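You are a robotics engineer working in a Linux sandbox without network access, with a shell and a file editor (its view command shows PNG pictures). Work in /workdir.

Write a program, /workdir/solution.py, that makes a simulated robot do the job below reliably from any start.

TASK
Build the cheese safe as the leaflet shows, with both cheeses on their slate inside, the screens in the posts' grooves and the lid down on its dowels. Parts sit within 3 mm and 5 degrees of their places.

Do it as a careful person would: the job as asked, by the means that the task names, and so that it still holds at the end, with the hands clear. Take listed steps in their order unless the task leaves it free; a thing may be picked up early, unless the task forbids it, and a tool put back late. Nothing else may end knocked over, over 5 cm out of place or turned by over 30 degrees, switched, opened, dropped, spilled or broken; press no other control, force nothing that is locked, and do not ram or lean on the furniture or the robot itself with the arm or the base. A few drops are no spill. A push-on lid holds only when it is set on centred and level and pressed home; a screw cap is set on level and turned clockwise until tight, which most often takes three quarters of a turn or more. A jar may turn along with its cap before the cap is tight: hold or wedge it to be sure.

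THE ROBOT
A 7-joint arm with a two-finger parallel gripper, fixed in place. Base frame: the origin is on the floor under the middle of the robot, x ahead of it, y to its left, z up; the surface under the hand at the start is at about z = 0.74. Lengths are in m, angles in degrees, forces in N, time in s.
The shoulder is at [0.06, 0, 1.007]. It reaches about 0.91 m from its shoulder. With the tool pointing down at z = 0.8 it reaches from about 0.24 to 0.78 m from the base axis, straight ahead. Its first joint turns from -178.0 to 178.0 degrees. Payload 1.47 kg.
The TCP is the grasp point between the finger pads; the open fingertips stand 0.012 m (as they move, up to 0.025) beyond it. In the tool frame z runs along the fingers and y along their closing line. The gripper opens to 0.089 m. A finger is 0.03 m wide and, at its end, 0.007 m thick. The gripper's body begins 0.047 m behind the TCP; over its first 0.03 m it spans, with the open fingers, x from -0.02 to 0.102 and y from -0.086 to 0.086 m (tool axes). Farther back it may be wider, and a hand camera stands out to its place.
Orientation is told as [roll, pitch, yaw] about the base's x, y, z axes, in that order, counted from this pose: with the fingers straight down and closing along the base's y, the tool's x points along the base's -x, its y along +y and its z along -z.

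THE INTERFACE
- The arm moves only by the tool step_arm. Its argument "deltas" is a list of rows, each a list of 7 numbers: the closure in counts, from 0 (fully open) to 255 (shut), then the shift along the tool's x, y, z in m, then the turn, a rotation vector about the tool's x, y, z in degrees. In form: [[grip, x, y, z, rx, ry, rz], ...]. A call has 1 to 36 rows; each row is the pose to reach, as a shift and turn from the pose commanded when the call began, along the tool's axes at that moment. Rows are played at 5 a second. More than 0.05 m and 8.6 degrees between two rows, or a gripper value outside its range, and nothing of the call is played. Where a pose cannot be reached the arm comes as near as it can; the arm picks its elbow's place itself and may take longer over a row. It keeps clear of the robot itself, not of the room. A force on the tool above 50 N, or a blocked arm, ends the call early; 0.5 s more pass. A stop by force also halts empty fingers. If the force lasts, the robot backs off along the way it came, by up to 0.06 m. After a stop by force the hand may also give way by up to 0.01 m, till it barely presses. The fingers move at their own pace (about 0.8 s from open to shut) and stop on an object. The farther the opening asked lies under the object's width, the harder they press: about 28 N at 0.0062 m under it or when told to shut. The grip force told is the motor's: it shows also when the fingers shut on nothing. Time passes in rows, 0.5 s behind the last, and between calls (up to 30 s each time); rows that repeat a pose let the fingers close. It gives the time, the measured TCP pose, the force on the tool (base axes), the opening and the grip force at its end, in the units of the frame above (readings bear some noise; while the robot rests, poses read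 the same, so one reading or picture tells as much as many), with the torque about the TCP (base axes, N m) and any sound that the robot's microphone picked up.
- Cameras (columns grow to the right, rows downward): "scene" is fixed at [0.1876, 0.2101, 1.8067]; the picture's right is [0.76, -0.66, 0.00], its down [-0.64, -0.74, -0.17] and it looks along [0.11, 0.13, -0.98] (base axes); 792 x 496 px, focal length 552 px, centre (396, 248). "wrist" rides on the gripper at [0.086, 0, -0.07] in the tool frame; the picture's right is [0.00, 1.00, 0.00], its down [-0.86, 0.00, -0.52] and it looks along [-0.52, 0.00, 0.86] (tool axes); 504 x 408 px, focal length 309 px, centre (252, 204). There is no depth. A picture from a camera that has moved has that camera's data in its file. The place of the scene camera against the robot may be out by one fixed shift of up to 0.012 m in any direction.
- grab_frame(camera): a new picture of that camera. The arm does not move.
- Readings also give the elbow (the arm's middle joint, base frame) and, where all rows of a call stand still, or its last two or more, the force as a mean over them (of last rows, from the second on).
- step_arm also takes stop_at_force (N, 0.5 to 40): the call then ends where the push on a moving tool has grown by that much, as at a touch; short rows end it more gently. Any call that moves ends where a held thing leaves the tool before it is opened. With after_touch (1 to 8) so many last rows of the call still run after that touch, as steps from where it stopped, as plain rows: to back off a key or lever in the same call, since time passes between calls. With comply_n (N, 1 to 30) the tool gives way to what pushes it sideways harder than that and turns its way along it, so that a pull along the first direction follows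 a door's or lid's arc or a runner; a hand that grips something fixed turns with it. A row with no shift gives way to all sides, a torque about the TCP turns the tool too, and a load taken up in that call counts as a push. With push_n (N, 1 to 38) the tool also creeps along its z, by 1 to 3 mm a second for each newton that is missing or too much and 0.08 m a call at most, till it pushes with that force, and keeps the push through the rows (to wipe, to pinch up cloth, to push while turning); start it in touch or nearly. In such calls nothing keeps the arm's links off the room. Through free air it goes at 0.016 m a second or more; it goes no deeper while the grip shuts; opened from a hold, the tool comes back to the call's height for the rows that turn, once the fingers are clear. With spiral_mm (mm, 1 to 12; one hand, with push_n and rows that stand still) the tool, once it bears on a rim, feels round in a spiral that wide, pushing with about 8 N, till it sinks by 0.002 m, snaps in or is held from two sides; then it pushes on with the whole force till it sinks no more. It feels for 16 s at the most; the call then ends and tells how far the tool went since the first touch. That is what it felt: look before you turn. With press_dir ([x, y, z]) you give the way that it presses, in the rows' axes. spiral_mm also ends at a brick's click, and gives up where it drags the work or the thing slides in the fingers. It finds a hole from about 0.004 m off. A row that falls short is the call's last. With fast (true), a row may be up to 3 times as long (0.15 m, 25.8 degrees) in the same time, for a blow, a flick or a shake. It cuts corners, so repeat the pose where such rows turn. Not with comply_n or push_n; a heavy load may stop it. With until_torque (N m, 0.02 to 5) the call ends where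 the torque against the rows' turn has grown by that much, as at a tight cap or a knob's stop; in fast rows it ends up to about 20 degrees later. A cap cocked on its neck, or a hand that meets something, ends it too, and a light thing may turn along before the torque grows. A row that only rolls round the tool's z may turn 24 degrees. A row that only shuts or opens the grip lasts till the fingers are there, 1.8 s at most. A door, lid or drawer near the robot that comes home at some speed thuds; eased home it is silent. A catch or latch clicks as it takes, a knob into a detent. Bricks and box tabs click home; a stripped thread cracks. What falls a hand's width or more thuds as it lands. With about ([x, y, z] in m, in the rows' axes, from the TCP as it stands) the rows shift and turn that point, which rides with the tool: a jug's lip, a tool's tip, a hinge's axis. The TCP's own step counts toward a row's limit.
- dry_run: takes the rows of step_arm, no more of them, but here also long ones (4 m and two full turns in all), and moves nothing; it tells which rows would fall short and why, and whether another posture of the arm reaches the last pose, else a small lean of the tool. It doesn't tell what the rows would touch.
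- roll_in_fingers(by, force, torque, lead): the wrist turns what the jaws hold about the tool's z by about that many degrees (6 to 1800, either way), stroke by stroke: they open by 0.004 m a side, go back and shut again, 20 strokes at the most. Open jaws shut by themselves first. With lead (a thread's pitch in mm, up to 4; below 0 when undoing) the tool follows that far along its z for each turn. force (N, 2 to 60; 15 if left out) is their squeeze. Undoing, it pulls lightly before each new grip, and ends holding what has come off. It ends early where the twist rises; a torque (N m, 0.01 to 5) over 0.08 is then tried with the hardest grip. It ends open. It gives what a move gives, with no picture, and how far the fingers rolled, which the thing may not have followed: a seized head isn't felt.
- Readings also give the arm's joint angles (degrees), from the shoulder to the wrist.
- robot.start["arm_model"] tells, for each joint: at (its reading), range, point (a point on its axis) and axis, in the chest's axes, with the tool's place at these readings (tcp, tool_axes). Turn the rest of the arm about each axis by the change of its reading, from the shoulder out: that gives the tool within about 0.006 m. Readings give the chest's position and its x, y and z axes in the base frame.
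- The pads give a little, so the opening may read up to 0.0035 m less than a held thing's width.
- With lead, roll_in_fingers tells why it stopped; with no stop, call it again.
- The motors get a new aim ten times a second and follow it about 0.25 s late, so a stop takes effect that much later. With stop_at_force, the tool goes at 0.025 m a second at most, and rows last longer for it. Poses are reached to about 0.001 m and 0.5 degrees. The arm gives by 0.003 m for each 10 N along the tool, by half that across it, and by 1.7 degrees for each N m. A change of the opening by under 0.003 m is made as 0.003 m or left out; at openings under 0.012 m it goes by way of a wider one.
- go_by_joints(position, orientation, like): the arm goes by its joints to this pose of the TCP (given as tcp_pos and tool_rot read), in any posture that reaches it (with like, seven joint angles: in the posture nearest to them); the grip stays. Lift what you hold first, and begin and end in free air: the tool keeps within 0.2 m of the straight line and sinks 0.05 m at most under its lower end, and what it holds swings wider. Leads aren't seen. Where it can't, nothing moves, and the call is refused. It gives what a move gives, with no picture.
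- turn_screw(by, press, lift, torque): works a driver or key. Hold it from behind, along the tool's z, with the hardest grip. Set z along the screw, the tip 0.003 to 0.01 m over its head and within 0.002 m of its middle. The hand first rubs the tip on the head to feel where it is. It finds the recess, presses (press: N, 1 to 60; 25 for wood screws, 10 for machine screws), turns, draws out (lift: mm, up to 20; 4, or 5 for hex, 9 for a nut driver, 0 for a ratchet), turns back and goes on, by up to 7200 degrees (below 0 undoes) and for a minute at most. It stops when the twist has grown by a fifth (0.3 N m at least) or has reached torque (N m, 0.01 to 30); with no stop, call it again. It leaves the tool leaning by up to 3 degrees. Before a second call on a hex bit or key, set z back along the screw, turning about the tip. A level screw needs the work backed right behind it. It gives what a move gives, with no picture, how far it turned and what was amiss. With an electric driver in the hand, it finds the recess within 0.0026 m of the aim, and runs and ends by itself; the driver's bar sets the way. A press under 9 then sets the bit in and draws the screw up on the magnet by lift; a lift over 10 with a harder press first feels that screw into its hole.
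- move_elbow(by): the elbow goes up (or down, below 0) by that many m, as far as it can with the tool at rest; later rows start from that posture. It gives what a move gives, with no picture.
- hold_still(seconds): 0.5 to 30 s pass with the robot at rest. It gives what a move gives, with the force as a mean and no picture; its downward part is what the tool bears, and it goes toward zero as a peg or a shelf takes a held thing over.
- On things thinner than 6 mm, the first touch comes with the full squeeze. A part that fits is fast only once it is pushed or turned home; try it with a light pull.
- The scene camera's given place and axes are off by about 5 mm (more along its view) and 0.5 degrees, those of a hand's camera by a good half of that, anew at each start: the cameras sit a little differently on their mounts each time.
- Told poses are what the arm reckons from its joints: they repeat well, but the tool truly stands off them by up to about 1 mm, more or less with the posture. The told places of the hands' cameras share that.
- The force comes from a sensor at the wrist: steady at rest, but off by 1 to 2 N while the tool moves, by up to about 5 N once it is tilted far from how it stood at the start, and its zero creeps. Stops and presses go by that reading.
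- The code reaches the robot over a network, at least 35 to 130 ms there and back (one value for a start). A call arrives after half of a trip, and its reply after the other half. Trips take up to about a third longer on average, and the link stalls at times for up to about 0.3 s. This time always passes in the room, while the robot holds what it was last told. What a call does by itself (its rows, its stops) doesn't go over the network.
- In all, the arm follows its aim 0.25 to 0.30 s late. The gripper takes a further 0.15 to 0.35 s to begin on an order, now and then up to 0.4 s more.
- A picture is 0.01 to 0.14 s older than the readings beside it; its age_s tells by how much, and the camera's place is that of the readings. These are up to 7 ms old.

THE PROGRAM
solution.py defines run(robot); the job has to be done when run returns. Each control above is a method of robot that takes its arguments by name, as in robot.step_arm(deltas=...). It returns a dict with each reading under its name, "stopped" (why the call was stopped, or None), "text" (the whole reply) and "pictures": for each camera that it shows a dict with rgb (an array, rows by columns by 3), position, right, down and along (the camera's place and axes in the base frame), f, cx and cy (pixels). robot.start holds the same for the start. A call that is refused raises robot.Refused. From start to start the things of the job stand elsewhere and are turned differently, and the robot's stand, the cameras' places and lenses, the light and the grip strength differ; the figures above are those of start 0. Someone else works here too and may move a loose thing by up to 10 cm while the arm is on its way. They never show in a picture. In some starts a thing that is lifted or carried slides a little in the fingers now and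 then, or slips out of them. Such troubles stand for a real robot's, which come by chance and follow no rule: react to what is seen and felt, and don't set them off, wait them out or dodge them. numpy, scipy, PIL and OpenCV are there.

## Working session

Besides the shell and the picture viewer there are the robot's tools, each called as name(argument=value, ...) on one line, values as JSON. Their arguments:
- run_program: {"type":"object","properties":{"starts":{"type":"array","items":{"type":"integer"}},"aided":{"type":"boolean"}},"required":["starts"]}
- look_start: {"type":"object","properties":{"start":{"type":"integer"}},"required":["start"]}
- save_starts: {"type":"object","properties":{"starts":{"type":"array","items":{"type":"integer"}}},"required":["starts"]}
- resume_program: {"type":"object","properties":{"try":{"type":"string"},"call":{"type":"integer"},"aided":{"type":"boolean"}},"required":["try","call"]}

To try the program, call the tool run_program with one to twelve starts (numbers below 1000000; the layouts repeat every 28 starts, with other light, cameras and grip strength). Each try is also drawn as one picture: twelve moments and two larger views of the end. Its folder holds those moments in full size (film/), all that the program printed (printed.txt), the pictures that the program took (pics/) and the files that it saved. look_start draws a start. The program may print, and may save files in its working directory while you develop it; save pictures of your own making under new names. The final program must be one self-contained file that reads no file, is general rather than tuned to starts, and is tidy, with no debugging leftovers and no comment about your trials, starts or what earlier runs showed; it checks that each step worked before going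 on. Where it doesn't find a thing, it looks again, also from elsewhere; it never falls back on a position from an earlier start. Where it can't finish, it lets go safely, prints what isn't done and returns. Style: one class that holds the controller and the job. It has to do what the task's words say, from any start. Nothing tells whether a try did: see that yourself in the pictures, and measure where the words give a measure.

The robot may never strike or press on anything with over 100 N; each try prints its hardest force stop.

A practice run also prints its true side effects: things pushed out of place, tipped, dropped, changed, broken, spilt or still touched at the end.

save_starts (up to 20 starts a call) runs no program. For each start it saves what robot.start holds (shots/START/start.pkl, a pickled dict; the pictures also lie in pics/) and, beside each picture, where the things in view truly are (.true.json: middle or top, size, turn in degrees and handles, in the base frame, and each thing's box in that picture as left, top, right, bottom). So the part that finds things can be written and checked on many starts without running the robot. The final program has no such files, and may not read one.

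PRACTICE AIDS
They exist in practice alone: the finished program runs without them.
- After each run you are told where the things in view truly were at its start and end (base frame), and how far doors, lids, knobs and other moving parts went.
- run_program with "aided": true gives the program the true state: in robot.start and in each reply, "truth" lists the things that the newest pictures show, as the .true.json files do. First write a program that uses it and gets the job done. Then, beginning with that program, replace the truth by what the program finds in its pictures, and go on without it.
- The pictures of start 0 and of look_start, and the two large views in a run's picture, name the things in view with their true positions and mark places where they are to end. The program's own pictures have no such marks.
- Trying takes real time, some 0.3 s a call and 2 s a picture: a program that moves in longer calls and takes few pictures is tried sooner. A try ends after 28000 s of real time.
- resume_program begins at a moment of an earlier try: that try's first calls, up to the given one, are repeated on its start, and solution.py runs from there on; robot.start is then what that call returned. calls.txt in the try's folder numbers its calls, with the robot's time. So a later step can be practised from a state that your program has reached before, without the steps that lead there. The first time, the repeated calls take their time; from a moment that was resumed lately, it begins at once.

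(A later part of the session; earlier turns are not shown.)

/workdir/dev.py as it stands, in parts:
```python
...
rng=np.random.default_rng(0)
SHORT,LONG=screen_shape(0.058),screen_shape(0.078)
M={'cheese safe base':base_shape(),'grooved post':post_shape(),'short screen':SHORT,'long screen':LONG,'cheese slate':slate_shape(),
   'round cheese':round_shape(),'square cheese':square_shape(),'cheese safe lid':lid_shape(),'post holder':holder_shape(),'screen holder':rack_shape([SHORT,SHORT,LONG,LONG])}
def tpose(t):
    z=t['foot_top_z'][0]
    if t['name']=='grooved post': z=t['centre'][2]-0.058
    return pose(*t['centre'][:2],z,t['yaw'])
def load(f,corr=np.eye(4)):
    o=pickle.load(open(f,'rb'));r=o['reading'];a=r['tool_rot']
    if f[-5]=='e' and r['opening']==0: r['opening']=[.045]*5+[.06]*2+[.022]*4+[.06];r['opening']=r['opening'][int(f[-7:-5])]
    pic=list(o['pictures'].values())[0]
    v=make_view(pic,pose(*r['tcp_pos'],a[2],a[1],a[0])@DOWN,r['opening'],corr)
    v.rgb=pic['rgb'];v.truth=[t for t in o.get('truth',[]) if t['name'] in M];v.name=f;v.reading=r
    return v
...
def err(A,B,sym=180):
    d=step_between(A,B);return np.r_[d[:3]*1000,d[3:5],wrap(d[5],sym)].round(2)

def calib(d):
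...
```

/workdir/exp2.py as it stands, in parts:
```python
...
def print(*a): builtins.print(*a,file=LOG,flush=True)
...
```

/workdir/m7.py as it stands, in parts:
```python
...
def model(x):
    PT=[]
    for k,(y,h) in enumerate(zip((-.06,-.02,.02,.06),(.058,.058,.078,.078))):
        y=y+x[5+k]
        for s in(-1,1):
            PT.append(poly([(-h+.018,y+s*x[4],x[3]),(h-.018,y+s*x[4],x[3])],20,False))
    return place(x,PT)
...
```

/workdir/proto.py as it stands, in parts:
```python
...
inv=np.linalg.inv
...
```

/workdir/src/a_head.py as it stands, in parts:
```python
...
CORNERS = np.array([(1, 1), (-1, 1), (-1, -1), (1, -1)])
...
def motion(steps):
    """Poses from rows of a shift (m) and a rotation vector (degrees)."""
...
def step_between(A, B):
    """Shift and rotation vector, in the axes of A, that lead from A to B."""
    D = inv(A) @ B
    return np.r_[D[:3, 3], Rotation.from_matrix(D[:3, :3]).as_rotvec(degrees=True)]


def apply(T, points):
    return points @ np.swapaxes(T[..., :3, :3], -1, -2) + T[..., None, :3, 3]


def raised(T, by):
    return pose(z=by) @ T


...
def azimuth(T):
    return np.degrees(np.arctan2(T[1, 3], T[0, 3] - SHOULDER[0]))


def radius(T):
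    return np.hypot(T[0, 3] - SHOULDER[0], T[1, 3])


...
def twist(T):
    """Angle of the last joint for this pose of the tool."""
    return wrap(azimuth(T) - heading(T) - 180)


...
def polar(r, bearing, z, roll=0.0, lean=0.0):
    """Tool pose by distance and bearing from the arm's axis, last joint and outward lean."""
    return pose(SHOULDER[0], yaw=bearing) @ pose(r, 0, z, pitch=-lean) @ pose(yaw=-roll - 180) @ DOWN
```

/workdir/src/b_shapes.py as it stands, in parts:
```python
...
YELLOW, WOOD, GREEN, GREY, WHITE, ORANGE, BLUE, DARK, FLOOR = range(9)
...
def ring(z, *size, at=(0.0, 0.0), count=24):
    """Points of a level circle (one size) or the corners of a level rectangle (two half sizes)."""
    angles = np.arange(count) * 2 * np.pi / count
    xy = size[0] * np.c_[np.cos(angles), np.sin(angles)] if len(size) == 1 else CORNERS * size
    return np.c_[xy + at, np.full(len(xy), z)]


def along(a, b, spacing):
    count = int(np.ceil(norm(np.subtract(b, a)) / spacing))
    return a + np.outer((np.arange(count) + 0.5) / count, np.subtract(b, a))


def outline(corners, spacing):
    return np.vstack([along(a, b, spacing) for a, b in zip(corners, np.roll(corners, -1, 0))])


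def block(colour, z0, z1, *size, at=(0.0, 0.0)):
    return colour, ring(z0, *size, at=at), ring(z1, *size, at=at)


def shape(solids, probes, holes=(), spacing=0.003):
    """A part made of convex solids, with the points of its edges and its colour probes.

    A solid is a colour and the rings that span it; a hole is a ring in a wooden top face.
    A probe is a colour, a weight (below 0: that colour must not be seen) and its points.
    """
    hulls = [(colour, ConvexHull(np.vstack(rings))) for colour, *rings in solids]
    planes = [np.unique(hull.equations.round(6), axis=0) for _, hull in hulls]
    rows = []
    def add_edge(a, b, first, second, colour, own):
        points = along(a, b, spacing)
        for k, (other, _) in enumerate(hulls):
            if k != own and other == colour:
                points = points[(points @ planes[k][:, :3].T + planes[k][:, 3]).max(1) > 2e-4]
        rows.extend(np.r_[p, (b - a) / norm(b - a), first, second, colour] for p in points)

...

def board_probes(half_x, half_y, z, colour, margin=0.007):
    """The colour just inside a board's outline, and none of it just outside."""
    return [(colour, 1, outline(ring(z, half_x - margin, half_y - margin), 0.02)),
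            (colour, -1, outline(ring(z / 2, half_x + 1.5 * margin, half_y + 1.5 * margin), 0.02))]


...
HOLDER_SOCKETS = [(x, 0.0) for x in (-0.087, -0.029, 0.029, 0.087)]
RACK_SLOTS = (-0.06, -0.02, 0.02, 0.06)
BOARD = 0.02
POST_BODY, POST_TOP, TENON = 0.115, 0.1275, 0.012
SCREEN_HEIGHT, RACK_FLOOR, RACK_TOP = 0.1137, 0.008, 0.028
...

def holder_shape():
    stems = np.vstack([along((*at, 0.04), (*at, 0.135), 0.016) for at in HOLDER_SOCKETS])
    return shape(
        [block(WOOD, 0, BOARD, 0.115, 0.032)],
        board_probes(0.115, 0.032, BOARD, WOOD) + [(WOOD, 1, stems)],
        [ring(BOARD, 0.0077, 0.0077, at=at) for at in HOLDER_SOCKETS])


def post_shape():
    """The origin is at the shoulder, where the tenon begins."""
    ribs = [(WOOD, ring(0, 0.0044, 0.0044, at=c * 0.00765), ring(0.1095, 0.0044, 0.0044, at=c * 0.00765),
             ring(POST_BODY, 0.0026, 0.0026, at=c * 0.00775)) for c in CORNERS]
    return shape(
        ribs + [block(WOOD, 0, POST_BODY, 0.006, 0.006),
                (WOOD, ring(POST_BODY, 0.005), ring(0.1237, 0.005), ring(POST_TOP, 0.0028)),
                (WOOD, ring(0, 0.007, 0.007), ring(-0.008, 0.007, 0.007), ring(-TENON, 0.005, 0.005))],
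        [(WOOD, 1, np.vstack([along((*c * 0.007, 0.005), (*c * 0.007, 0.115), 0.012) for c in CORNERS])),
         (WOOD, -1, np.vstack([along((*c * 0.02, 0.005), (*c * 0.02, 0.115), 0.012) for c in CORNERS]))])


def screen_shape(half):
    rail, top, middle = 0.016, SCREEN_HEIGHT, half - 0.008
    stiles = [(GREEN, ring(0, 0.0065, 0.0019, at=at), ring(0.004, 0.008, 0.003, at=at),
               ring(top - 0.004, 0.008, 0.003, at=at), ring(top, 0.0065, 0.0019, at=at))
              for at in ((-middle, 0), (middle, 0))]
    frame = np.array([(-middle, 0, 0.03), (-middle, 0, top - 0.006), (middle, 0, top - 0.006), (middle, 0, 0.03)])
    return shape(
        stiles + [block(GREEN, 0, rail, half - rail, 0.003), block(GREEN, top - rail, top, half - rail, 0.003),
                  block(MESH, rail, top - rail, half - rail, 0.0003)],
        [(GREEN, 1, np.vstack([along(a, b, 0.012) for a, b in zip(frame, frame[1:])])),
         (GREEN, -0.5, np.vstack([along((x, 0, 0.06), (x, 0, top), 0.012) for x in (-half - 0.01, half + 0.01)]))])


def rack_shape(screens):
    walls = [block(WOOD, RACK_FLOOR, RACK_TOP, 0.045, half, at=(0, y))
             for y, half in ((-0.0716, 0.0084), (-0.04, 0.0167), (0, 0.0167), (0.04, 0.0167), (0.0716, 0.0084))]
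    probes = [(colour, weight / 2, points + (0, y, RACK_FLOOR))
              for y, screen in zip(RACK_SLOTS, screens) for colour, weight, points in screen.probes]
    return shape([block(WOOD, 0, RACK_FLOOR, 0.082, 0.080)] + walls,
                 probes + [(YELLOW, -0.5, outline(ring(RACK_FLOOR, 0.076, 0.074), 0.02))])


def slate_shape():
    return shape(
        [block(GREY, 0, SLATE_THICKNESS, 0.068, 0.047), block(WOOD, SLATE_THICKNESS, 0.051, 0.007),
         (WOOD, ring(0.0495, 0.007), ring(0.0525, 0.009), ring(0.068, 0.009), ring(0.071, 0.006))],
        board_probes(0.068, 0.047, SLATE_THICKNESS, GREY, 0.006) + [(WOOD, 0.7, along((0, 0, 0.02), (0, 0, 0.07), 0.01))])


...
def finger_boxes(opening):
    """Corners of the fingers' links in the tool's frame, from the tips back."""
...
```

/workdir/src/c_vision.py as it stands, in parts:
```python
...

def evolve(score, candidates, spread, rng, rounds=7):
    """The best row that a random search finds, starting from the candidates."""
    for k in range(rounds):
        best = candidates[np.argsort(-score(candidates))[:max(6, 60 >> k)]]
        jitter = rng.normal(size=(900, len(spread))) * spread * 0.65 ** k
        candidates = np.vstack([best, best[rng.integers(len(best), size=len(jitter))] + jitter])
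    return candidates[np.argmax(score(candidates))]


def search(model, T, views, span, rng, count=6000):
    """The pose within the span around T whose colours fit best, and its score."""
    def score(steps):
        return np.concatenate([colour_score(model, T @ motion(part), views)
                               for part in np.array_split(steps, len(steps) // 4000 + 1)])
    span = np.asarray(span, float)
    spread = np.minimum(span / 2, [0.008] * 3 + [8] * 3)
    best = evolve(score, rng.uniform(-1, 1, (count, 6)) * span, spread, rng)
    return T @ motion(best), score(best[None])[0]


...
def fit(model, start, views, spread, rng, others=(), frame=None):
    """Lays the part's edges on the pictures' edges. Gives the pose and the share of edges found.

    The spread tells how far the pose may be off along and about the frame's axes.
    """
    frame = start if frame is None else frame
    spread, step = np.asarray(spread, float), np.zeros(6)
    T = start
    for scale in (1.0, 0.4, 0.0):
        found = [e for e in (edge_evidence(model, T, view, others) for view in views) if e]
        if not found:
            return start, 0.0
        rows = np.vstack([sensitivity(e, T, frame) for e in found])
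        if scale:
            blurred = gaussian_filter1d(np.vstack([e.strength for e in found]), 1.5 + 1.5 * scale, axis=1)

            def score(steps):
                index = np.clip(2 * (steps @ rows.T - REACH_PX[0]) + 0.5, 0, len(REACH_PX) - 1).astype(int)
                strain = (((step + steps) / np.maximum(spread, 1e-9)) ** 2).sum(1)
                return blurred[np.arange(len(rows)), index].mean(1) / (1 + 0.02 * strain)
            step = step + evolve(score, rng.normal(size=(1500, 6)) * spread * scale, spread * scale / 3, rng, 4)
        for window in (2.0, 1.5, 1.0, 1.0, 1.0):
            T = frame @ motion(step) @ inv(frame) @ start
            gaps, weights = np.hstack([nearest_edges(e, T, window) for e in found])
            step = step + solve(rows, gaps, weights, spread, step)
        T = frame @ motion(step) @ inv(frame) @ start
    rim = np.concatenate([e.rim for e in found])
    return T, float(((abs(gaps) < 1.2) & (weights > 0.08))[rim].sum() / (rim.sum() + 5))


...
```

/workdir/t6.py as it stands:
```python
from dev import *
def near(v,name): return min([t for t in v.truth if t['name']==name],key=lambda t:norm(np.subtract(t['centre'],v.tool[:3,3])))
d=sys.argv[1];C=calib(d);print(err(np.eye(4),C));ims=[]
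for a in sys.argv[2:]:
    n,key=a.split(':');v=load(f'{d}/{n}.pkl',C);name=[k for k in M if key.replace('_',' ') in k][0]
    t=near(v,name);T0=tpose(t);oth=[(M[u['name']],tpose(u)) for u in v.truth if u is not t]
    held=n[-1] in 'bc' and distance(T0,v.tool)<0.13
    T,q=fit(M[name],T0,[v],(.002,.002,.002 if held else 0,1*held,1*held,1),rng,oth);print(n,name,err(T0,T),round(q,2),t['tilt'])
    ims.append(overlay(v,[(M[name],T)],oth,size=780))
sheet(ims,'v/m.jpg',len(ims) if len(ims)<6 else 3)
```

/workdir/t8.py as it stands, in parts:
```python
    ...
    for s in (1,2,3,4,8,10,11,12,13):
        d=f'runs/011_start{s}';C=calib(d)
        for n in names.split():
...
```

```bash
cd /workdir && python - <<'EOF'
s=open('src/c_vision.py').read()
a=s.index("def evolve");b=s.index("def search")
s=s[:a]+'''def evolve(score, candidates, spread, rng, climbers=128):
    """The best row found by letting the best candidates climb, ever fewer and in ever finer steps."""
    values = score(candidates)
    while climbers:
        parents = candidates[np.argsort(-values)[:climbers]]
        jitter = rng.normal(size=(climbers, 8 + 400 // climbers, len(spread))) * spread
        jitter[:, 0] = 0
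        tried = parents[:, None] + jitter
        results = score(tried.reshape(-1, len(spread))).reshape(climbers, -1)
        candidates, values = tried[np.arange(climbers), results.argmax(1)], results.max(1)
        climbers, spread = climbers // 2, spread * 0.75
    return candidates[0]


'''+s[b:]
s=s.replace("spread * scale / 3, rng, 4)","spread * scale / 3, rng, 8)")
s=s.replace("[0.008] * 3 + [8] * 3","[0.009] * 3 + [8] * 3")
open('src/c_vision.py','w').write(s)

s=open('src/b_shapes.py').read()
s=s.replace('''def board_probes''','''def group(members):
    """One shape made of several, each given with its pose in the group."""
    starts = np.cumsum([0] + [len(m.planes) for m, _ in members])
    return SimpleNamespace(
        points=np.vstack([apply(T, m.points) for m, T in members]),
        tangents=np.vstack([m.tangents @ T[:3, :3].T for m, T in members]),
        faces=np.vstack([m.faces @ T[:3, :3].T for m, T in members]),
        colours=np.concatenate([m.colours for m, _ in members]),
        planes=np.vstack([m.planes @ inv(T) for m, T in members]),
        first_planes=np.concatenate([m.first_planes + n for (m, _), n in zip(members, starts)]),
        corners=np.vstack([apply(T, m.corners) for m, T in members]),
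        probes=[(colour, weight * (0.4 if k else 1), apply(T, points))
                for k, (m, T) in enumerate(members) for colour, weight, points in m.probes])


def board_probes''')
a=s.index("def holder_shape");b=s.index("def post_shape")
s=s[:a]+'''def holder_shape():
    return shape([block(WOOD, 0, BOARD, 0.115, 0.032)], board_probes(0.115, 0.032, BOARD, WOOD),
                 [ring(BOARD, 0.0077, 0.0077, at=at) for at in HOLDER_SOCKETS])


'''+s[b:]
s=s.replace('''[(WOOD, 1, np.vstack([along((*c * 0.007, 0.005), (*c * 0.007, 0.115), 0.012) for c in CORNERS])),
         (WOOD, -1, np.vstack([along((*c * 0.02, 0.005), (*c * 0.02, 0.115), 0.012) for c in CORNERS]))])''','''[(WOOD, 1, np.vstack([along((*c * 0.007, 0.02), (*c * 0.007, 0.125), 0.021) for c in CORNERS]))])''')
a=s.index("def rack_shape");b=s.index("def slate_shape")
s=s[:a]+'''def rack_shape():
    walls = [block(WOOD, RACK_FLOOR, RACK_TOP, 0.045, 0.0084 if abs(y) > 0.06 else 0.0167, at=(0, y)) for y in RACK_WALLS]
    return shape([block(WOOD, 0, RACK_FLOOR, 0.082, 0.080)] + walls,
                 [(YELLOW, -1, outline(ring(RACK_FLOOR, 0.076, 0.074), 0.02))])


'''+s[b:]
s=s.replace("RACK_SLOTS = (-0.06, -0.02, 0.02, 0.06)\n","RACK_SLOTS = (-0.06, -0.02, 0.02, 0.06)\nRACK_WALLS = (-0.0716, -0.04, 0.0, 0.04, 0.0716)\n")
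s+='''
def hand_points(opening):
    """Points all over the side of the hand that meets things first, in the tool's frame."""
    fingers = [outline(box[[k, k + 1, k + 5, k + 4]], 0.008) for box in finger_boxes(opening) for k in (0, 2)]
    palm = [outline(ring(-0.047, 0.028 * k, 0.05 * k), 0.008) for k in (0.5, 1)]
    camera = [outline(ring(-0.047, 0.018 * k, 0.02 * k, at=(0.084, 0)), 0.008) for k in (0.5, 1)]
    wrist = [outline(ring(z, 0.05, 0.05), 0.008) for z in (-0.085, -0.11)]
    return np.vstack(fingers + palm + camera + wrist)


def clearance(points, model, T):
    """How near the points come to the part at T (below 0: inside it)."""
    depths = apply(inv(T), points) @ model.planes[:, :3].T + model.planes[:, 3]
    return np.maximum.reduceat(depths, model.first_planes, 1).min()


def displacement(model, A, B):
    """The farthest that any corner of the part moves between two poses."""
    return norm(apply(A, model.corners) - apply(B, model.corners), axis=1).max()

'''
open('src/b_shapes.py','w').write(s)

s=open('src/a_head.py').read()
s+='''
def line(A, B, pace):
    """Poses from A (left out) to B, at most pace m and 8 degrees apart."""
    step = step_between(A, B)
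    count = int(max(1, np.ceil(norm(step[:3]) / pace), np.ceil(norm(step[3:]) / 8)))
    return list(A @ motion(np.outer(np.arange(1, count + 1) / count, step)))


def to_polar(T):
    """Radius, bearing, height, last joint and lean (a rotation vector) of a pose of the tool."""
    upright = polar(radius(T), azimuth(T), T[2, 3], twist(T))
    return np.r_[radius(T), azimuth(T), T[2, 3], twist(T), step_between(upright, T)[3:]]


def swing(A, B, widest):
    """Poses from A (left out) to B round the arm's axis, the last joint staying within its range."""
    a, b = to_polar(A), to_polar(B)
    stations = [a, np.r_[min(a[0], widest), a[1:]], np.r_[min(b[0], widest), b[1:]], b]
    poses = []
    for p, q in zip(stations, stations[1:]):
        d = q - p
        length = norm([d[0], d[2], np.radians(d[1]) * max(p[0], q[0])])
        count = int(np.ceil(max(length / 0.04, norm([d[1] - d[3], *d[4:]]) / 7.5)))
        for k in range(1, count + 1):
            c = p + d * k / count
            poses.append(polar(*c[:4]) @ motion(np.r_[0, 0, 0, c[4:]]))
    return poses

'''
open('src/a_head.py','w').write(s)
s=open('dev.py').read()
s=s.replace("rack_shape([SHORT,SHORT,LONG,LONG])","rack_shape()")
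open('dev.py','w').write(s)
EOF
cat > t10.py <<'EOF'
from dev import *
# in-hand fits against truth
KIND=['grooved post']*4+['cheese slate','round cheese','square cheese','short screen','short screen','long screen','long screen','cheese safe lid']
def inhand(m,T0,v,oth,sp,slides):
    F=v.tool.copy()
    res=[fit(m,raised(T0,-s),[v],sp,rng,oth,F) for s in slides]
    return max(res,key=lambda r:r[1]),[round(r[1],2) for r in res]
for s in [int(a) for a in sys.argv[1:]]:
    d=f'runs/011_start{s}';C=calib(d)
    for k in range(12):
        f=f'{d}/{k:02d}c.pkl'
        if not os.path.exists(f): continue
        v=load(f,C)
        c=[t for t in v.truth if t['name'] in KIND and norm(np.subtract(t['centre'],v.tool[:3,3]))<.09]
        if not c or v.reading['opening']<.003: continue
        t=min(c,key=lambda t:norm(np.subtract(t['centre'],v.tool[:3,3])[:2]));m=M[t['name']];Tt=tpose(t)
        oth=[(M[u['name']],tpose(u)) for u in v.truth if u is not t]
        T0=v.tool@motion(rng.normal(size=6)*(.001,.0003,.001,.2,.7,.5))@inv(v.tool)@raised(Tt,rng.choice([0,.005,.02]))
        (T,q),qs=inhand(m,T0,v,oth,(.002,.001,.003,.5,1.5,2 if k in(4,11) else .7),np.arange(0,.036,.007))
        e=step_between(inv(Tt)@v.tool@np.eye(4),inv(Tt)@v.tool);dd=(v.tool[:3,:3].T@(T[:3,3]-Tt[:3,3])*1000).round(1)
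        print(s,k,'%-15s'%t['name'],'tool xyz',dd,err(Tt,T)[3:],t['tilt'],round(q,2),qs)
EOF
(python t10.py 1 2 3 > o1.txt 2>&1 &  python t10.py 4 8 10 > o2.txt 2>&1; wait); cat o1.txt o2.txt
```

```text
1 0 grooved post    tool xyz [ 0.7  0.1 -0.5] [ 0.51 -0.11 -0.14] 1 0.84 [0.84, 0.83, 0.61, 0.59, 0.59, 0.53]
1 1 grooved post    tool xyz [ 1.5 -0.3 -0.3] [ 0.05  0.33 -0.4 ] 0 0.84 [0.84, 0.83, 0.58, 0.45, 0.57, 0.52]
1 2 grooved post    tool xyz [ 0.4 -0.1 -0. ] [-0.13  0.03  0.25] 0 0.9 [0.78, 0.71, 0.7, 0.9, 0.68, 0.65]
1 3 grooved post    tool xyz [ 1.  -0.1 -0.7] [ 0.    0.13 -0.31] 0 0.86 [0.86, 0.77, 0.58, 0.56, 0.58, 0.48]
1 4 cheese slate    tool xyz [ 0.6 -0.2  0.7] [ 0.48  0.01 -0.26] 0 0.92 [0.92, 0.92, 0.44, 0.22, 0.39, 0.23]
1 5 round cheese    tool xyz [-0.9 -0.3  0.5] [-0.25 -0.64  0.76] 0 0.85 [0.16, 0.2, 0.83, 0.83, 0.85, 0.2]
1 6 square cheese   tool xyz [-0.1 -0.1  0.6] [-1.16  0.09  0.57] 0 0.82 [0.16, 0.12, 0.82, 0.78, 0.31, 0.27]
1 7 short screen    tool xyz [ 3.5  0.  -3.3] [-0.01  0.97  0.21] 0 0.9 [0.74, 0.73, 0.9, 0.86, 0.86, 0.76]
1 8 short screen    tool xyz [1.3 0.2 0.9] [ 0.01 -0.43  0.22] 0 0.86 [0.79, 0.86, 0.8, 0.74, 0.68, 0.65]
1 9 long screen     tool xyz [ 0.8  0.1 -2.8] [ 0.22 -0.54 -0.09] 0 0.67 [0.39, 0.65, 0.67, 0.65, 0.66, 0.64]
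1 10 long screen     tool xyz [ 1.3 -0.8 -1.5] [-0.13 -0.41  0.13] 0 0.62 [0.62, 0.59, 0.41, 0.33, 0.39, 0.3]
1 11 cheese safe lid tool xyz [ 1.  -0.6  0.3] [-0.16  0.26  0.61] 0 0.89 [0.21, 0.89, 0.89, 0.89, 0.89, 0.17]
2 0 grooved post    tool xyz [ 0.8  0.8 -0.8] [0.07 0.2  0.26] 0 0.93 [0.82, 0.74, 0.93, 0.93, 0.77, 0.69]
2 1 grooved post    tool xyz [ 0.4 -0.  -0.5] [-0.34 -0.05 -0.06] 0 0.9 [0.9, 0.74, 0.7, 0.66, 0.64, 0.57]
2 2 grooved post    tool xyz [ 0.8  0.2 -0.9] [-0.45  0.25 -0.71] 0 0.9 [0.9, 0.68, 0.57, 0.51, 0.58, 0.53]
2 3 grooved post    tool xyz [-0.2  0.8 -0.3] [-0.05 -0.36  0.09] 0 0.89 [0.89, 0.73, 0.68, 0.58, 0.65, 0.6]
2 4 cheese slate    tool xyz [-0.3  0.3  0.3] [ 0.82 -0.08 -0.45] 1 0.93 [0.93, 0.91, 0.9, 0.31, 0.39, 0.46]
2 5 round cheese    tool xyz [0.  0.6 0.3] [-0.23 -0.06 -0.57] 0 0.82 [0.82, 0.8, 0.31, 0.23, 0.4, 0.41]
2 6 square cheese   tool xyz [ 0.2  0.1 -0. ] [ 2.17 -0.07 -0.09] 0 0.74 [0.74, 0.74, 0.47, 0.38, 0.44, 0.0]
2 7 short screen    tool xyz [4.3 0.8 0.5] [ 0.17  1.32 -0.47] 0 0.9 [0.84, 0.9, 0.83, 0.77, 0.83, 0.74]
2 8 short screen    tool xyz [ 1.  -0.2 -0.4] [ 0.03 -0.45 -0.04] 0 0.86 [0.73, 0.83, 0.83, 0.86, 0.69, 0.59]
2 9 long screen     tool xyz [0.2 1.1 6. ] [ 0.31  0.07 -0.38] 0 0.89 [0.88, 0.88, 0.89, 0.86, 0.79, 0.64]
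2 10 long screen     tool xyz [ 0.8  0.4 -0.3] [ 0.21 -0.54 -0.04] 0 0.92 [0.88, 0.92, 0.89, 0.71, 0.67, 0.64]
2 11 cheese safe lid tool xyz [-0.   0.1 -0.4] [ 0.13 -0.3   0.29] 0 0.92 [0.92, 0.92, 0.29, 0.31, 0.19, 0.16]
3 0 grooved post    tool xyz [-0.1  1.1  0.6] [-0.48  0.36 -0.23] 0 0.86 [0.86, 0.63, 0.55, 0.56, 0.52, 0.51]
3 1 grooved post    tool xyz [1.  1.8 0. ] [ 0.47  0.5  -0.04] 1 0.91 [0.91, 0.91, 0.63, 0.61, 0.64, 0.6]
3 2 grooved post    tool xyz [-0.1  1.1 -0.1] [ 0.25  0.21 -0.59] 0 0.9 [0.9, 0.71, 0.61, 0.59, 0.52, 0.52]
3 3 grooved post    tool xyz [  0.5   1.6 -19.8] [ 0.38 -0.02 -0.98] 1 0.86 [0.86, 0.69, 0.83, 0.84, 0.6, 0.53]
3 4 cheese slate    tool xyz [-0.3  0.9  0.4] [ 0.11 -0.1   0.3 ] 0 0.92 [0.34, 0.41, 0.91, 0.92, 0.92, 0.25]
3 5 round cheese    tool xyz [-1.   1.1 -0.1] [ 0.48 -0.17  0.08] 1 0.84 [0.84, 0.82, 0.14, 0.33, 0.23, 0.19]
3 6 square cheese   tool xyz [-1.2  0.9  0.7] [-0.01  0.31 -0.29] 0 0.82 [0.82, 0.82, 0.76, 0.29, 0.12, 0.19]
3 7 short screen    tool xyz [ 3.3  0.7 -1. ] [-0.01  1.31 -0.14] 0 0.76 [0.76, 0.74, 0.66, 0.61, 0.61, 0.59]
3 8 short screen    tool xyz [ 2.7  1.5 -1.7] [0.3  0.61 0.1 ] 0 0.89 [0.72, 0.79, 0.84, 0.89, 0.88, 0.73]
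3 9 long screen     tool xyz [ 0.2  1.3 -1.5] [ 0.16 -0.72 -0.04] 0 0.76 [0.76, 0.74, 0.73, 0.69, 0.58, 0.47]
3 10 long screen     tool xyz [ 0.1  2.  -2.1] [0.4  0.05 0.23] 0 0.91 [0.91, 0.87, 0.8, 0.63, 0.61, 0.63]
3 11 cheese safe lid tool xyz [0.1 1.4 1.2] [ 0.03 -0.21  0.09] 0 0.89 [0.87, 0.87, 0.89, 0.16, 0.17, 0.19]
4 0 grooved post    tool xyz [ 1.4  0.7 -0.7] [ 0.14  0.19 -0.05] 0 0.91 [0.91, 0.7, 0.69, 0.68, 0.68, 0.59]
4 1 grooved post    tool xyz [ 1.  -0.3 -0.6] [-0.28  0.3  -0.36] 0 0.85 [0.76, 0.85, 0.7, 0.66, 0.6, 0.6]
4 2 grooved post    tool xyz [ 1.4 -0.5 -0.4] [-0.43  0.27  0.07] 0 0.92 [0.77, 0.74, 0.9, 0.92, 0.77, 0.56]
4 3 grooved post    tool xyz [ 0.9 -0.4 -0.6] [-0.31 -0.02 -0.08] 0 0.92 [0.92, 0.78, 0.66, 0.61, 0.64, 0.59]
4 4 cheese slate    tool xyz [ 0.2 -0.   0.5] [ 0.55 -0.12 -0.38] 0 0.94 [0.94, 0.94, 0.56, 0.38, 0.38, 0.33]
4 5 round cheese    tool xyz [-0.8 -0.  -0.5] [-0.06  0.05  0.78] 0 0.86 [0.27, 0.29, 0.86, 0.86, 0.86, 0.33]
4 6 square cheese   tool xyz [ 0.5 -0.3 -0. ] [0.17 1.18 0.45] 0 0.85 [0.33, 0.47, 0.85, 0.84, 0.58, 0.24]
4 7 short screen    tool xyz [ 0.6  1.  -0.5] [ 0.12 -0.23  0.39] 0 0.85 [0.82, 0.83, 0.82, 0.85, 0.77, 0.82]
4 8 short screen    tool xyz [1.7 0.2 0.3] [-0.04 -0.09  0.18] 0 0.9 [0.87, 0.9, 0.83, 0.77, 0.61, 0.61]
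4 9 long screen     tool xyz [-1.9 -0.5 -4.8] [-0.06 -1.38 -0.24] 0 0.91 [0.63, 0.91, 0.8, 0.85, 0.78, 0.68]
4 10 long screen     tool xyz [1.3 0.7 0.8] [-0.05 -0.47  0.15] 0 0.79 [0.78, 0.79, 0.64, 0.66, 0.6, 0.37]
4 11 cheese safe lid tool xyz [ 0.8 -0.2  0.5] [ 0.23 -0.14  0.14] 0 0.88 [0.23, 0.86, 0.88, 0.88, 0.88, 0.21]
8 0 grooved post    tool xyz [ 1.7 -0.6 -0.3] [0.33 0.64 0.72] 0 0.88 [0.71, 0.53, 0.88, 0.88, 0.68, 0.53]
8 1 grooved post    tool xyz [ 0.9 -0.1 -1.1] [0.59 0.3  0.03] 1 0.85 [0.85, 0.76, 0.64, 0.57, 0.56, 0.49]
8 2 grooved post    tool xyz [ 0.3 -2.1 -0.8] [-0.5   0.11 -0.38] 1 0.81 [0.81, 0.66, 0.6, 0.55, 0.56, 0.52]
8 3 grooved post    tool xyz [ 0.5 -0.5 -0.5] [0.47 0.17 0.19] 0 0.86 [0.86, 0.75, 0.6, 0.51, 0.52, 0.47]
8 4 cheese slate    tool xyz [ 1.1 -1.3  1.4] [-0.27  0.58  0.53] 0 0.88 [0.88, 0.87, 0.87, 0.51, 0.36, 0.28]
8 5 round cheese    tool xyz [ 0.1 -1.1 -0.1] [ 0.15 -0.22 -0.57] 0 0.88 [0.88, 0.88, 0.19, 0.21, 0.29, 0.17]
8 6 square cheese   tool xyz [ 0.2 -1.9  0.9] [ 1.15  0.09 -0.18] 0 0.76 [0.69, 0.74, 0.76, 0.3, 0.13, 0.09]
8 7 short screen    tool xyz [ 1.2 -0.7 -0.8] [ 0.1  -0.17  0.17] 0 0.85 [0.82, 0.85, 0.76, 0.68, 0.67, 0.61]
8 8 short screen    tool xyz [ 2.7 -0.3  2.7] [0.06 1.12 0.37] 0 0.8 [0.7, 0.75, 0.78, 0.8, 0.8, 0.67]
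8 9 long screen     tool xyz [ 0.2 -1.8 24.5] [-0.05  0.48  1.03] 0 0.72 [0.65, 0.67, 0.57, 0.63, 0.71, 0.72]
8 10 long screen     tool xyz [ 1.3  0.2 -2.6] [ 0.39 -0.03  0.12] 0 0.85 [0.85, 0.8, 0.66, 0.65, 0.44, 0.38]
8 11 cheese safe lid tool xyz [ 0.8 -1.2  0.8] [-0.01  0.17 -0.18] 0 0.9 [0.9, 0.9, 0.28, 0.26, 0.16, 0.13]
10 0 grooved post    tool xyz [ 0.2  1.7 -0.6] [-0.48  0.15 -0.59] 0 0.84 [0.84, 0.61, 0.64, 0.56, 0.55, 0.59]
10 1 grooved post    tool xyz [ 0.1  2.3 -0.7] [-0.3   0.26 -0.01] 0 0.73 [0.73, 0.56, 0.51, 0.51, 0.5, 0.38]
10 2 grooved post    tool xyz [-1.6  2.3  1.7] [-0.27 -0.56 -0.84] 0 0.77 [0.77, 0.66, 0.59, 0.57, 0.55, 0.5]
10 3 grooved post    tool xyz [-0.3  2.6  0.1] [ 0.31  0.18 -0.81] 0 0.89 [0.81, 0.73, 0.89, 0.89, 0.66, 0.57]
10 4 cheese slate    tool xyz [-1.3  2.4  1. ] [ 0.06 -0.27 -0.41] 0 0.87 [0.37, 0.86, 0.87, 0.86, 0.85, 0.51]
10 5 round cheese    tool xyz [-0.7  1.2  0.2] [-0.06 -0.06  0.12] 0 0.83 [0.79, 0.81, 0.83, 0.19, 0.05, 0.29]
10 6 square cheese   tool xyz [-1.1  1.9  0.7] [-1.77  0.15  0.13] 0 0.79 [0.44, 0.77, 0.79, 0.32, 0.2, 0.19]
10 7 short screen    tool xyz [2.2 1.8 4.4] [ 0.2   0.93 -0.17] 0 0.74 [0.73, 0.74, 0.48, 0.56, 0.51, 0.52]
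10 8 short screen    tool xyz [ 3.3  2.5 -1.6] [ 0.12  1.77 -0.28] 0 0.84 [0.75, 0.74, 0.84, 0.61, 0.58, 0.54]
10 9 long screen     tool xyz [ 0.3  2.5 -1.8] [0.2  0.16 0.13] 0 0.79 [0.79, 0.76, 0.65, 0.69, 0.55, 0.52]
10 10 long screen     tool xyz [ 0.5  1.9 -1.2] [ 0.06  0.05 -0.16] 0 0.84 [0.84, 0.67, 0.72, 0.65, 0.57, 0.58]
10 11 cheese safe lid tool xyz [-0.5  2.4  0.8] [0.1  0.   0.36] 0 0.9 [0.9, 0.9, 0.28, 0.26, 0.32, 0.37]
```

```bash
cd /workdir && python - <<'EOF'
s=open('src/b_shapes.py').read()
s=s.replace("def shape(solids, probes, holes=(), spacing=0.003):","def shape(solids, probes, holes=(), spacing=0.003, short_spacing=0.003):")
s=s.replace("        points = along(a, b, spacing)\n","        points = along(a, b, spacing if norm(b - a) > 0.013 else short_spacing)\n")
s=s.replace("for x in (-half - 0.01, half + 0.01)]))])","for x in (-half - 0.01, half + 0.01)]))],\n        spacing=0.005, short_spacing=0.0005)")
s=s.replace("0.021) for c in CORNERS]))])","0.021) for c in CORNERS]))],\n        spacing=0.004, short_spacing=0.0015)")
open('src/b_shapes.py','w').write(s)
s=open('t10.py').read()
s=s.replace("if not os.path.exists(f): continue","if not os.path.exists(f) or k in (4,5,6,11): continue")
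s=s.replace("(.001,.0003,.001,.2,.7,.5)","(.0007,.0003,.001,.2,.3,.5)").replace("(.002,.001,.003,.5,1.5,2 if k in(4,11) else .7)","(.0015,.001,.003,.5,.7,.7)")
open('t10.py','w').write(s)
EOF
(python t10.py 1 2 3 > o1.txt 2>&1 &  python t10.py 4 8 10 > o2.txt 2>&1; wait); cat o1.txt o2.txt;  python t6.py runs/011_start2 07c:short 09c:long 07a:short 10e:long
```

```text
1 0 grooved post    tool xyz [ 0.5  0.1 -0.5] [ 0.52 -0.16 -0.08] 1 0.89 [0.89, 0.88, 0.58, 0.53, 0.5, 0.43]
1 1 grooved post    tool xyz [ 1.4 -0.3 -0.3] [ 0.05  0.28 -0.41] 0 0.86 [0.86, 0.85, 0.71, 0.45, 0.38, 0.38]
1 2 grooved post    tool xyz [ 0.3 -0.1 -0. ] [-0.13 -0.02  0.31] 0 0.91 [0.67, 0.51, 0.9, 0.91, 0.6, 0.5]
1 3 grooved post    tool xyz [ 0.9 -0.1 -0.7] [ 0.01  0.08 -0.27] 0 0.86 [0.86, 0.71, 0.52, 0.45, 0.5, 0.38]
1 7 short screen    tool xyz [ 2.4  0.3 -0.9] [0.12 0.93 0.3 ] 0 0.8 [0.8, 0.75, 0.59, 0.6, 0.66, 0.57]
1 8 short screen    tool xyz [0.8 0.2 2.6] [ 0.   -0.29  0.19] 0 0.83 [0.65, 0.65, 0.68, 0.72, 0.83, 0.64]
1 9 long screen     tool xyz [ 1.   0.1 -2.8] [ 0.18  0.92 -0.05] 0 0.7 [0.56, 0.7, 0.7, 0.6, 0.61, 0.59]
1 10 long screen     tool xyz [ 1.1 -1.8  2.7] [-0.66  0.17  0.08] 0 0.69 [0.48, 0.51, 0.55, 0.66, 0.69, 0.48]
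2 0 grooved post    tool xyz [ 0.6  0.6 -0.7] [ 0.02  0.18 -0.22] 0 0.93 [0.93, 0.76, 0.52, 0.52, 0.53, 0.42]
2 1 grooved post    tool xyz [ 0.4 -0.  -0.5] [-0.34 -0.04 -0.12] 0 0.91 [0.71, 0.59, 0.91, 0.91, 0.67, 0.53]
2 2 grooved post    tool xyz [ 0.8  0.4 -1.1] [-0.4   0.1  -0.03] 0 0.9 [0.9, 0.69, 0.47, 0.46, 0.39, 0.4]
2 3 grooved post    tool xyz [-0.2  0.7  0.2] [-0.09 -0.11 -0.05] 0 0.88 [0.49, 0.59, 0.87, 0.88, 0.5, 0.6]
2 7 short screen    tool xyz [ 0.9  0.8 -0.2] [ 0.09 -0.32 -0.2 ] 0 0.84 [0.57, 0.67, 0.77, 0.84, 0.76, 0.78]
2 8 short screen    tool xyz [ 0.8  0.  -0.3] [ 0.17 -0.52  0.07] 0 0.84 [0.67, 0.84, 0.59, 0.55, 0.51, 0.53]
2 9 long screen     tool xyz [ 0.5  1.1 -0.7] [ 0.17  0.31 -0.22] 0 0.83 [0.83, 0.82, 0.79, 0.73, 0.65, 0.62]
2 10 long screen     tool xyz [ 0.8  0.4 -0.2] [ 0.2  -0.56 -0.04] 0 0.83 [0.83, 0.83, 0.8, 0.65, 0.6, 0.62]
3 0 grooved post    tool xyz [-0.1  1.3  0.4] [-0.44  0.2   0.28] 0 0.92 [0.92, 0.92, 0.57, 0.47, 0.46, 0.39]
3 1 grooved post    tool xyz [ 0.9  1.6 -0. ] [ 0.41  0.42 -0.41] 1 0.88 [0.88, 0.66, 0.53, 0.41, 0.43, 0.41]
3 2 grooved post    tool xyz [-0.2  1.1  0.2] [ 0.28  0.35 -0.19] 0 0.9 [0.88, 0.9, 0.62, 0.49, 0.47, 0.45]
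3 3 grooved post    tool xyz [ 0.3  1.7 -0.3] [ 0.4  -0.06 -0.82] 1 0.86 [0.83, 0.86, 0.55, 0.45, 0.49, 0.4]
3 7 short screen    tool xyz [ 1.5  0.5 -0. ] [-0.1   0.81 -0.16] 0 0.71 [0.58, 0.55, 0.68, 0.71, 0.67, 0.52]
3 8 short screen    tool xyz [ 1.   1.4 -0.9] [0.26 0.09 0.08] 0 0.89 [0.62, 0.89, 0.81, 0.57, 0.54, 0.56]
3 9 long screen     tool xyz [ 0.2  2.1 -1.3] [ 0.58 -0.7  -0.01] 0 0.84 [0.84, 0.8, 0.72, 0.65, 0.68, 0.58]
3 10 long screen     tool xyz [-0.   2.1 -1.7] [ 0.41 -0.81  0.26] 0 0.8 [0.8, 0.72, 0.68, 0.54, 0.54, 0.55]
4 0 grooved post    tool xyz [ 1.3  0.7 -0.7] [ 0.14  0.18 -0.01] 0 0.94 [0.94, 0.65, 0.65, 0.53, 0.52, 0.47]
4 1 grooved post    tool xyz [ 0.9 -0.3 -0.5] [-0.27  0.26 -0.27] 0 0.83 [0.83, 0.83, 0.67, 0.5, 0.58, 0.53]
4 2 grooved post    tool xyz [ 1.4 -0.6 -0.7] [-0.42  0.08  0.  ] 0 0.89 [0.72, 0.75, 0.89, 0.88, 0.51, 0.49]
4 3 grooved post    tool xyz [ 0.8 -0.4 -0.5] [-0.32 -0.04 -0.07] 0 0.9 [0.9, 0.78, 0.59, 0.56, 0.54, 0.54]
4 7 short screen    tool xyz [ 0.9  0.9 -0.8] [0.11 0.74 0.25] 0 0.69 [0.69, 0.65, 0.64, 0.61, 0.66, 0.66]
4 8 short screen    tool xyz [ 1.7  0.  -0.7] [-0.07  0.    0.04] 0 0.86 [0.69, 0.62, 0.65, 0.86, 0.68, 0.66]
4 9 long screen     tool xyz [ 0.9  0.5 -0.8] [ 0.29  0.72 -0.  ] 0 0.79 [0.55, 0.59, 0.79, 0.77, 0.75, 0.51]
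4 10 long screen     tool xyz [1.2 1.  2.5] [ 0.08 -0.34  0.14] 0 0.75 [0.53, 0.73, 0.63, 0.72, 0.75, 0.55]
8 0 grooved post    tool xyz [ 1.5 -0.8 -0.3] [0.26 0.51 0.24] 0 0.85 [0.85, 0.85, 0.4, 0.36, 0.46, 0.37]
8 1 grooved post    tool xyz [ 0.9 -0.1 -1. ] [ 0.58  0.33 -0.13] 1 0.84 [0.58, 0.43, 0.82, 0.84, 0.55, 0.43]
8 2 grooved post    tool xyz [ 0.4 -2.  -0.9] [-0.46  0.06  0.38] 1 0.8 [0.8, 0.58, 0.46, 0.44, 0.46, 0.39]
8 3 grooved post    tool xyz [ 0.5 -0.6 -0.5] [ 0.44  0.16 -0.15] 0 0.84 [0.58, 0.49, 0.84, 0.67, 0.55, 0.45]
8 7 short screen    tool xyz [ 0.7 -0.5 -0.5] [ 0.16 -0.31  0.26] 0 0.8 [0.66, 0.67, 0.54, 0.8, 0.67, 0.5]
8 8 short screen    tool xyz [ 0.5 -0.3 -0.1] [ 0.07 -0.4   0.32] 0 0.79 [0.79, 0.79, 0.68, 0.51, 0.49, 0.59]
8 9 long screen     tool xyz [ 1.  -1.4 -0.7] [ 0.14 -0.07  0.27] 0 0.73 [0.73, 0.73, 0.52, 0.52, 0.58, 0.53]
8 10 long screen     tool xyz [ 1.3 -0.6 -2.6] [-0.   -0.04  0.1 ] 0 0.77 [0.77, 0.74, 0.51, 0.55, 0.5, 0.49]
10 0 grooved post    tool xyz [ 0.2  1.9 -0.8] [-0.45 -0.03  0.04] 0 0.86 [0.86, 0.68, 0.55, 0.55, 0.49, 0.44]
10 1 grooved post    tool xyz [ 0.2  2.1 -1. ] [-0.36  0.11 -0.5 ] 0 0.76 [0.76, 0.51, 0.46, 0.37, 0.4, 0.28]
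10 2 grooved post    tool xyz [-0.6  2.5 -0.5] [-0.27  0.31  0.  ] 0 0.86 [0.86, 0.86, 0.57, 0.56, 0.46, 0.44]
10 3 grooved post    tool xyz [-0.2  2.6  0. ] [ 0.3   0.15 -0.88] 0 0.87 [0.87, 0.87, 0.68, 0.5, 0.52, 0.44]
10 7 short screen    tool xyz [-0.9  1.5  1.2] [ 0.11 -0.31 -0.26] 0 0.79 [0.67, 0.53, 0.6, 0.79, 0.47, 0.46]
10 8 short screen    tool xyz [ 0.8  2.4 -0.2] [ 0.1   0.09 -0.28] 0 0.82 [0.64, 0.82, 0.75, 0.57, 0.6, 0.52]
10 9 long screen     tool xyz [ 0.3  5.6 -1.8] [1.72 0.21 0.17] 0 0.8 [0.8, 0.7, 0.67, 0.56, 0.64, 0.49]
10 10 long screen     tool xyz [ 0.5  1.5 -1.8] [-0.18  0.09 -0.13] 0 0.88 [0.88, 0.73, 0.68, 0.64, 0.62, 0.6]
[ 4.01  0.86 -3.07 -0.28 -0.02 -0.  ]
07c short screen [-0.88  0.75  0.25  0.08 -0.42 -0.23] 0.79 0
09c long screen [-0.43  1.16  0.25  0.18 -0.57 -0.19] 0.84 0
07a short screen [-0.69  0.78  0.    0.    0.   -0.17] 0.8 0
10e long screen [-0.58  0.19  0.    0.    0.    0.01] 0.9 0
```

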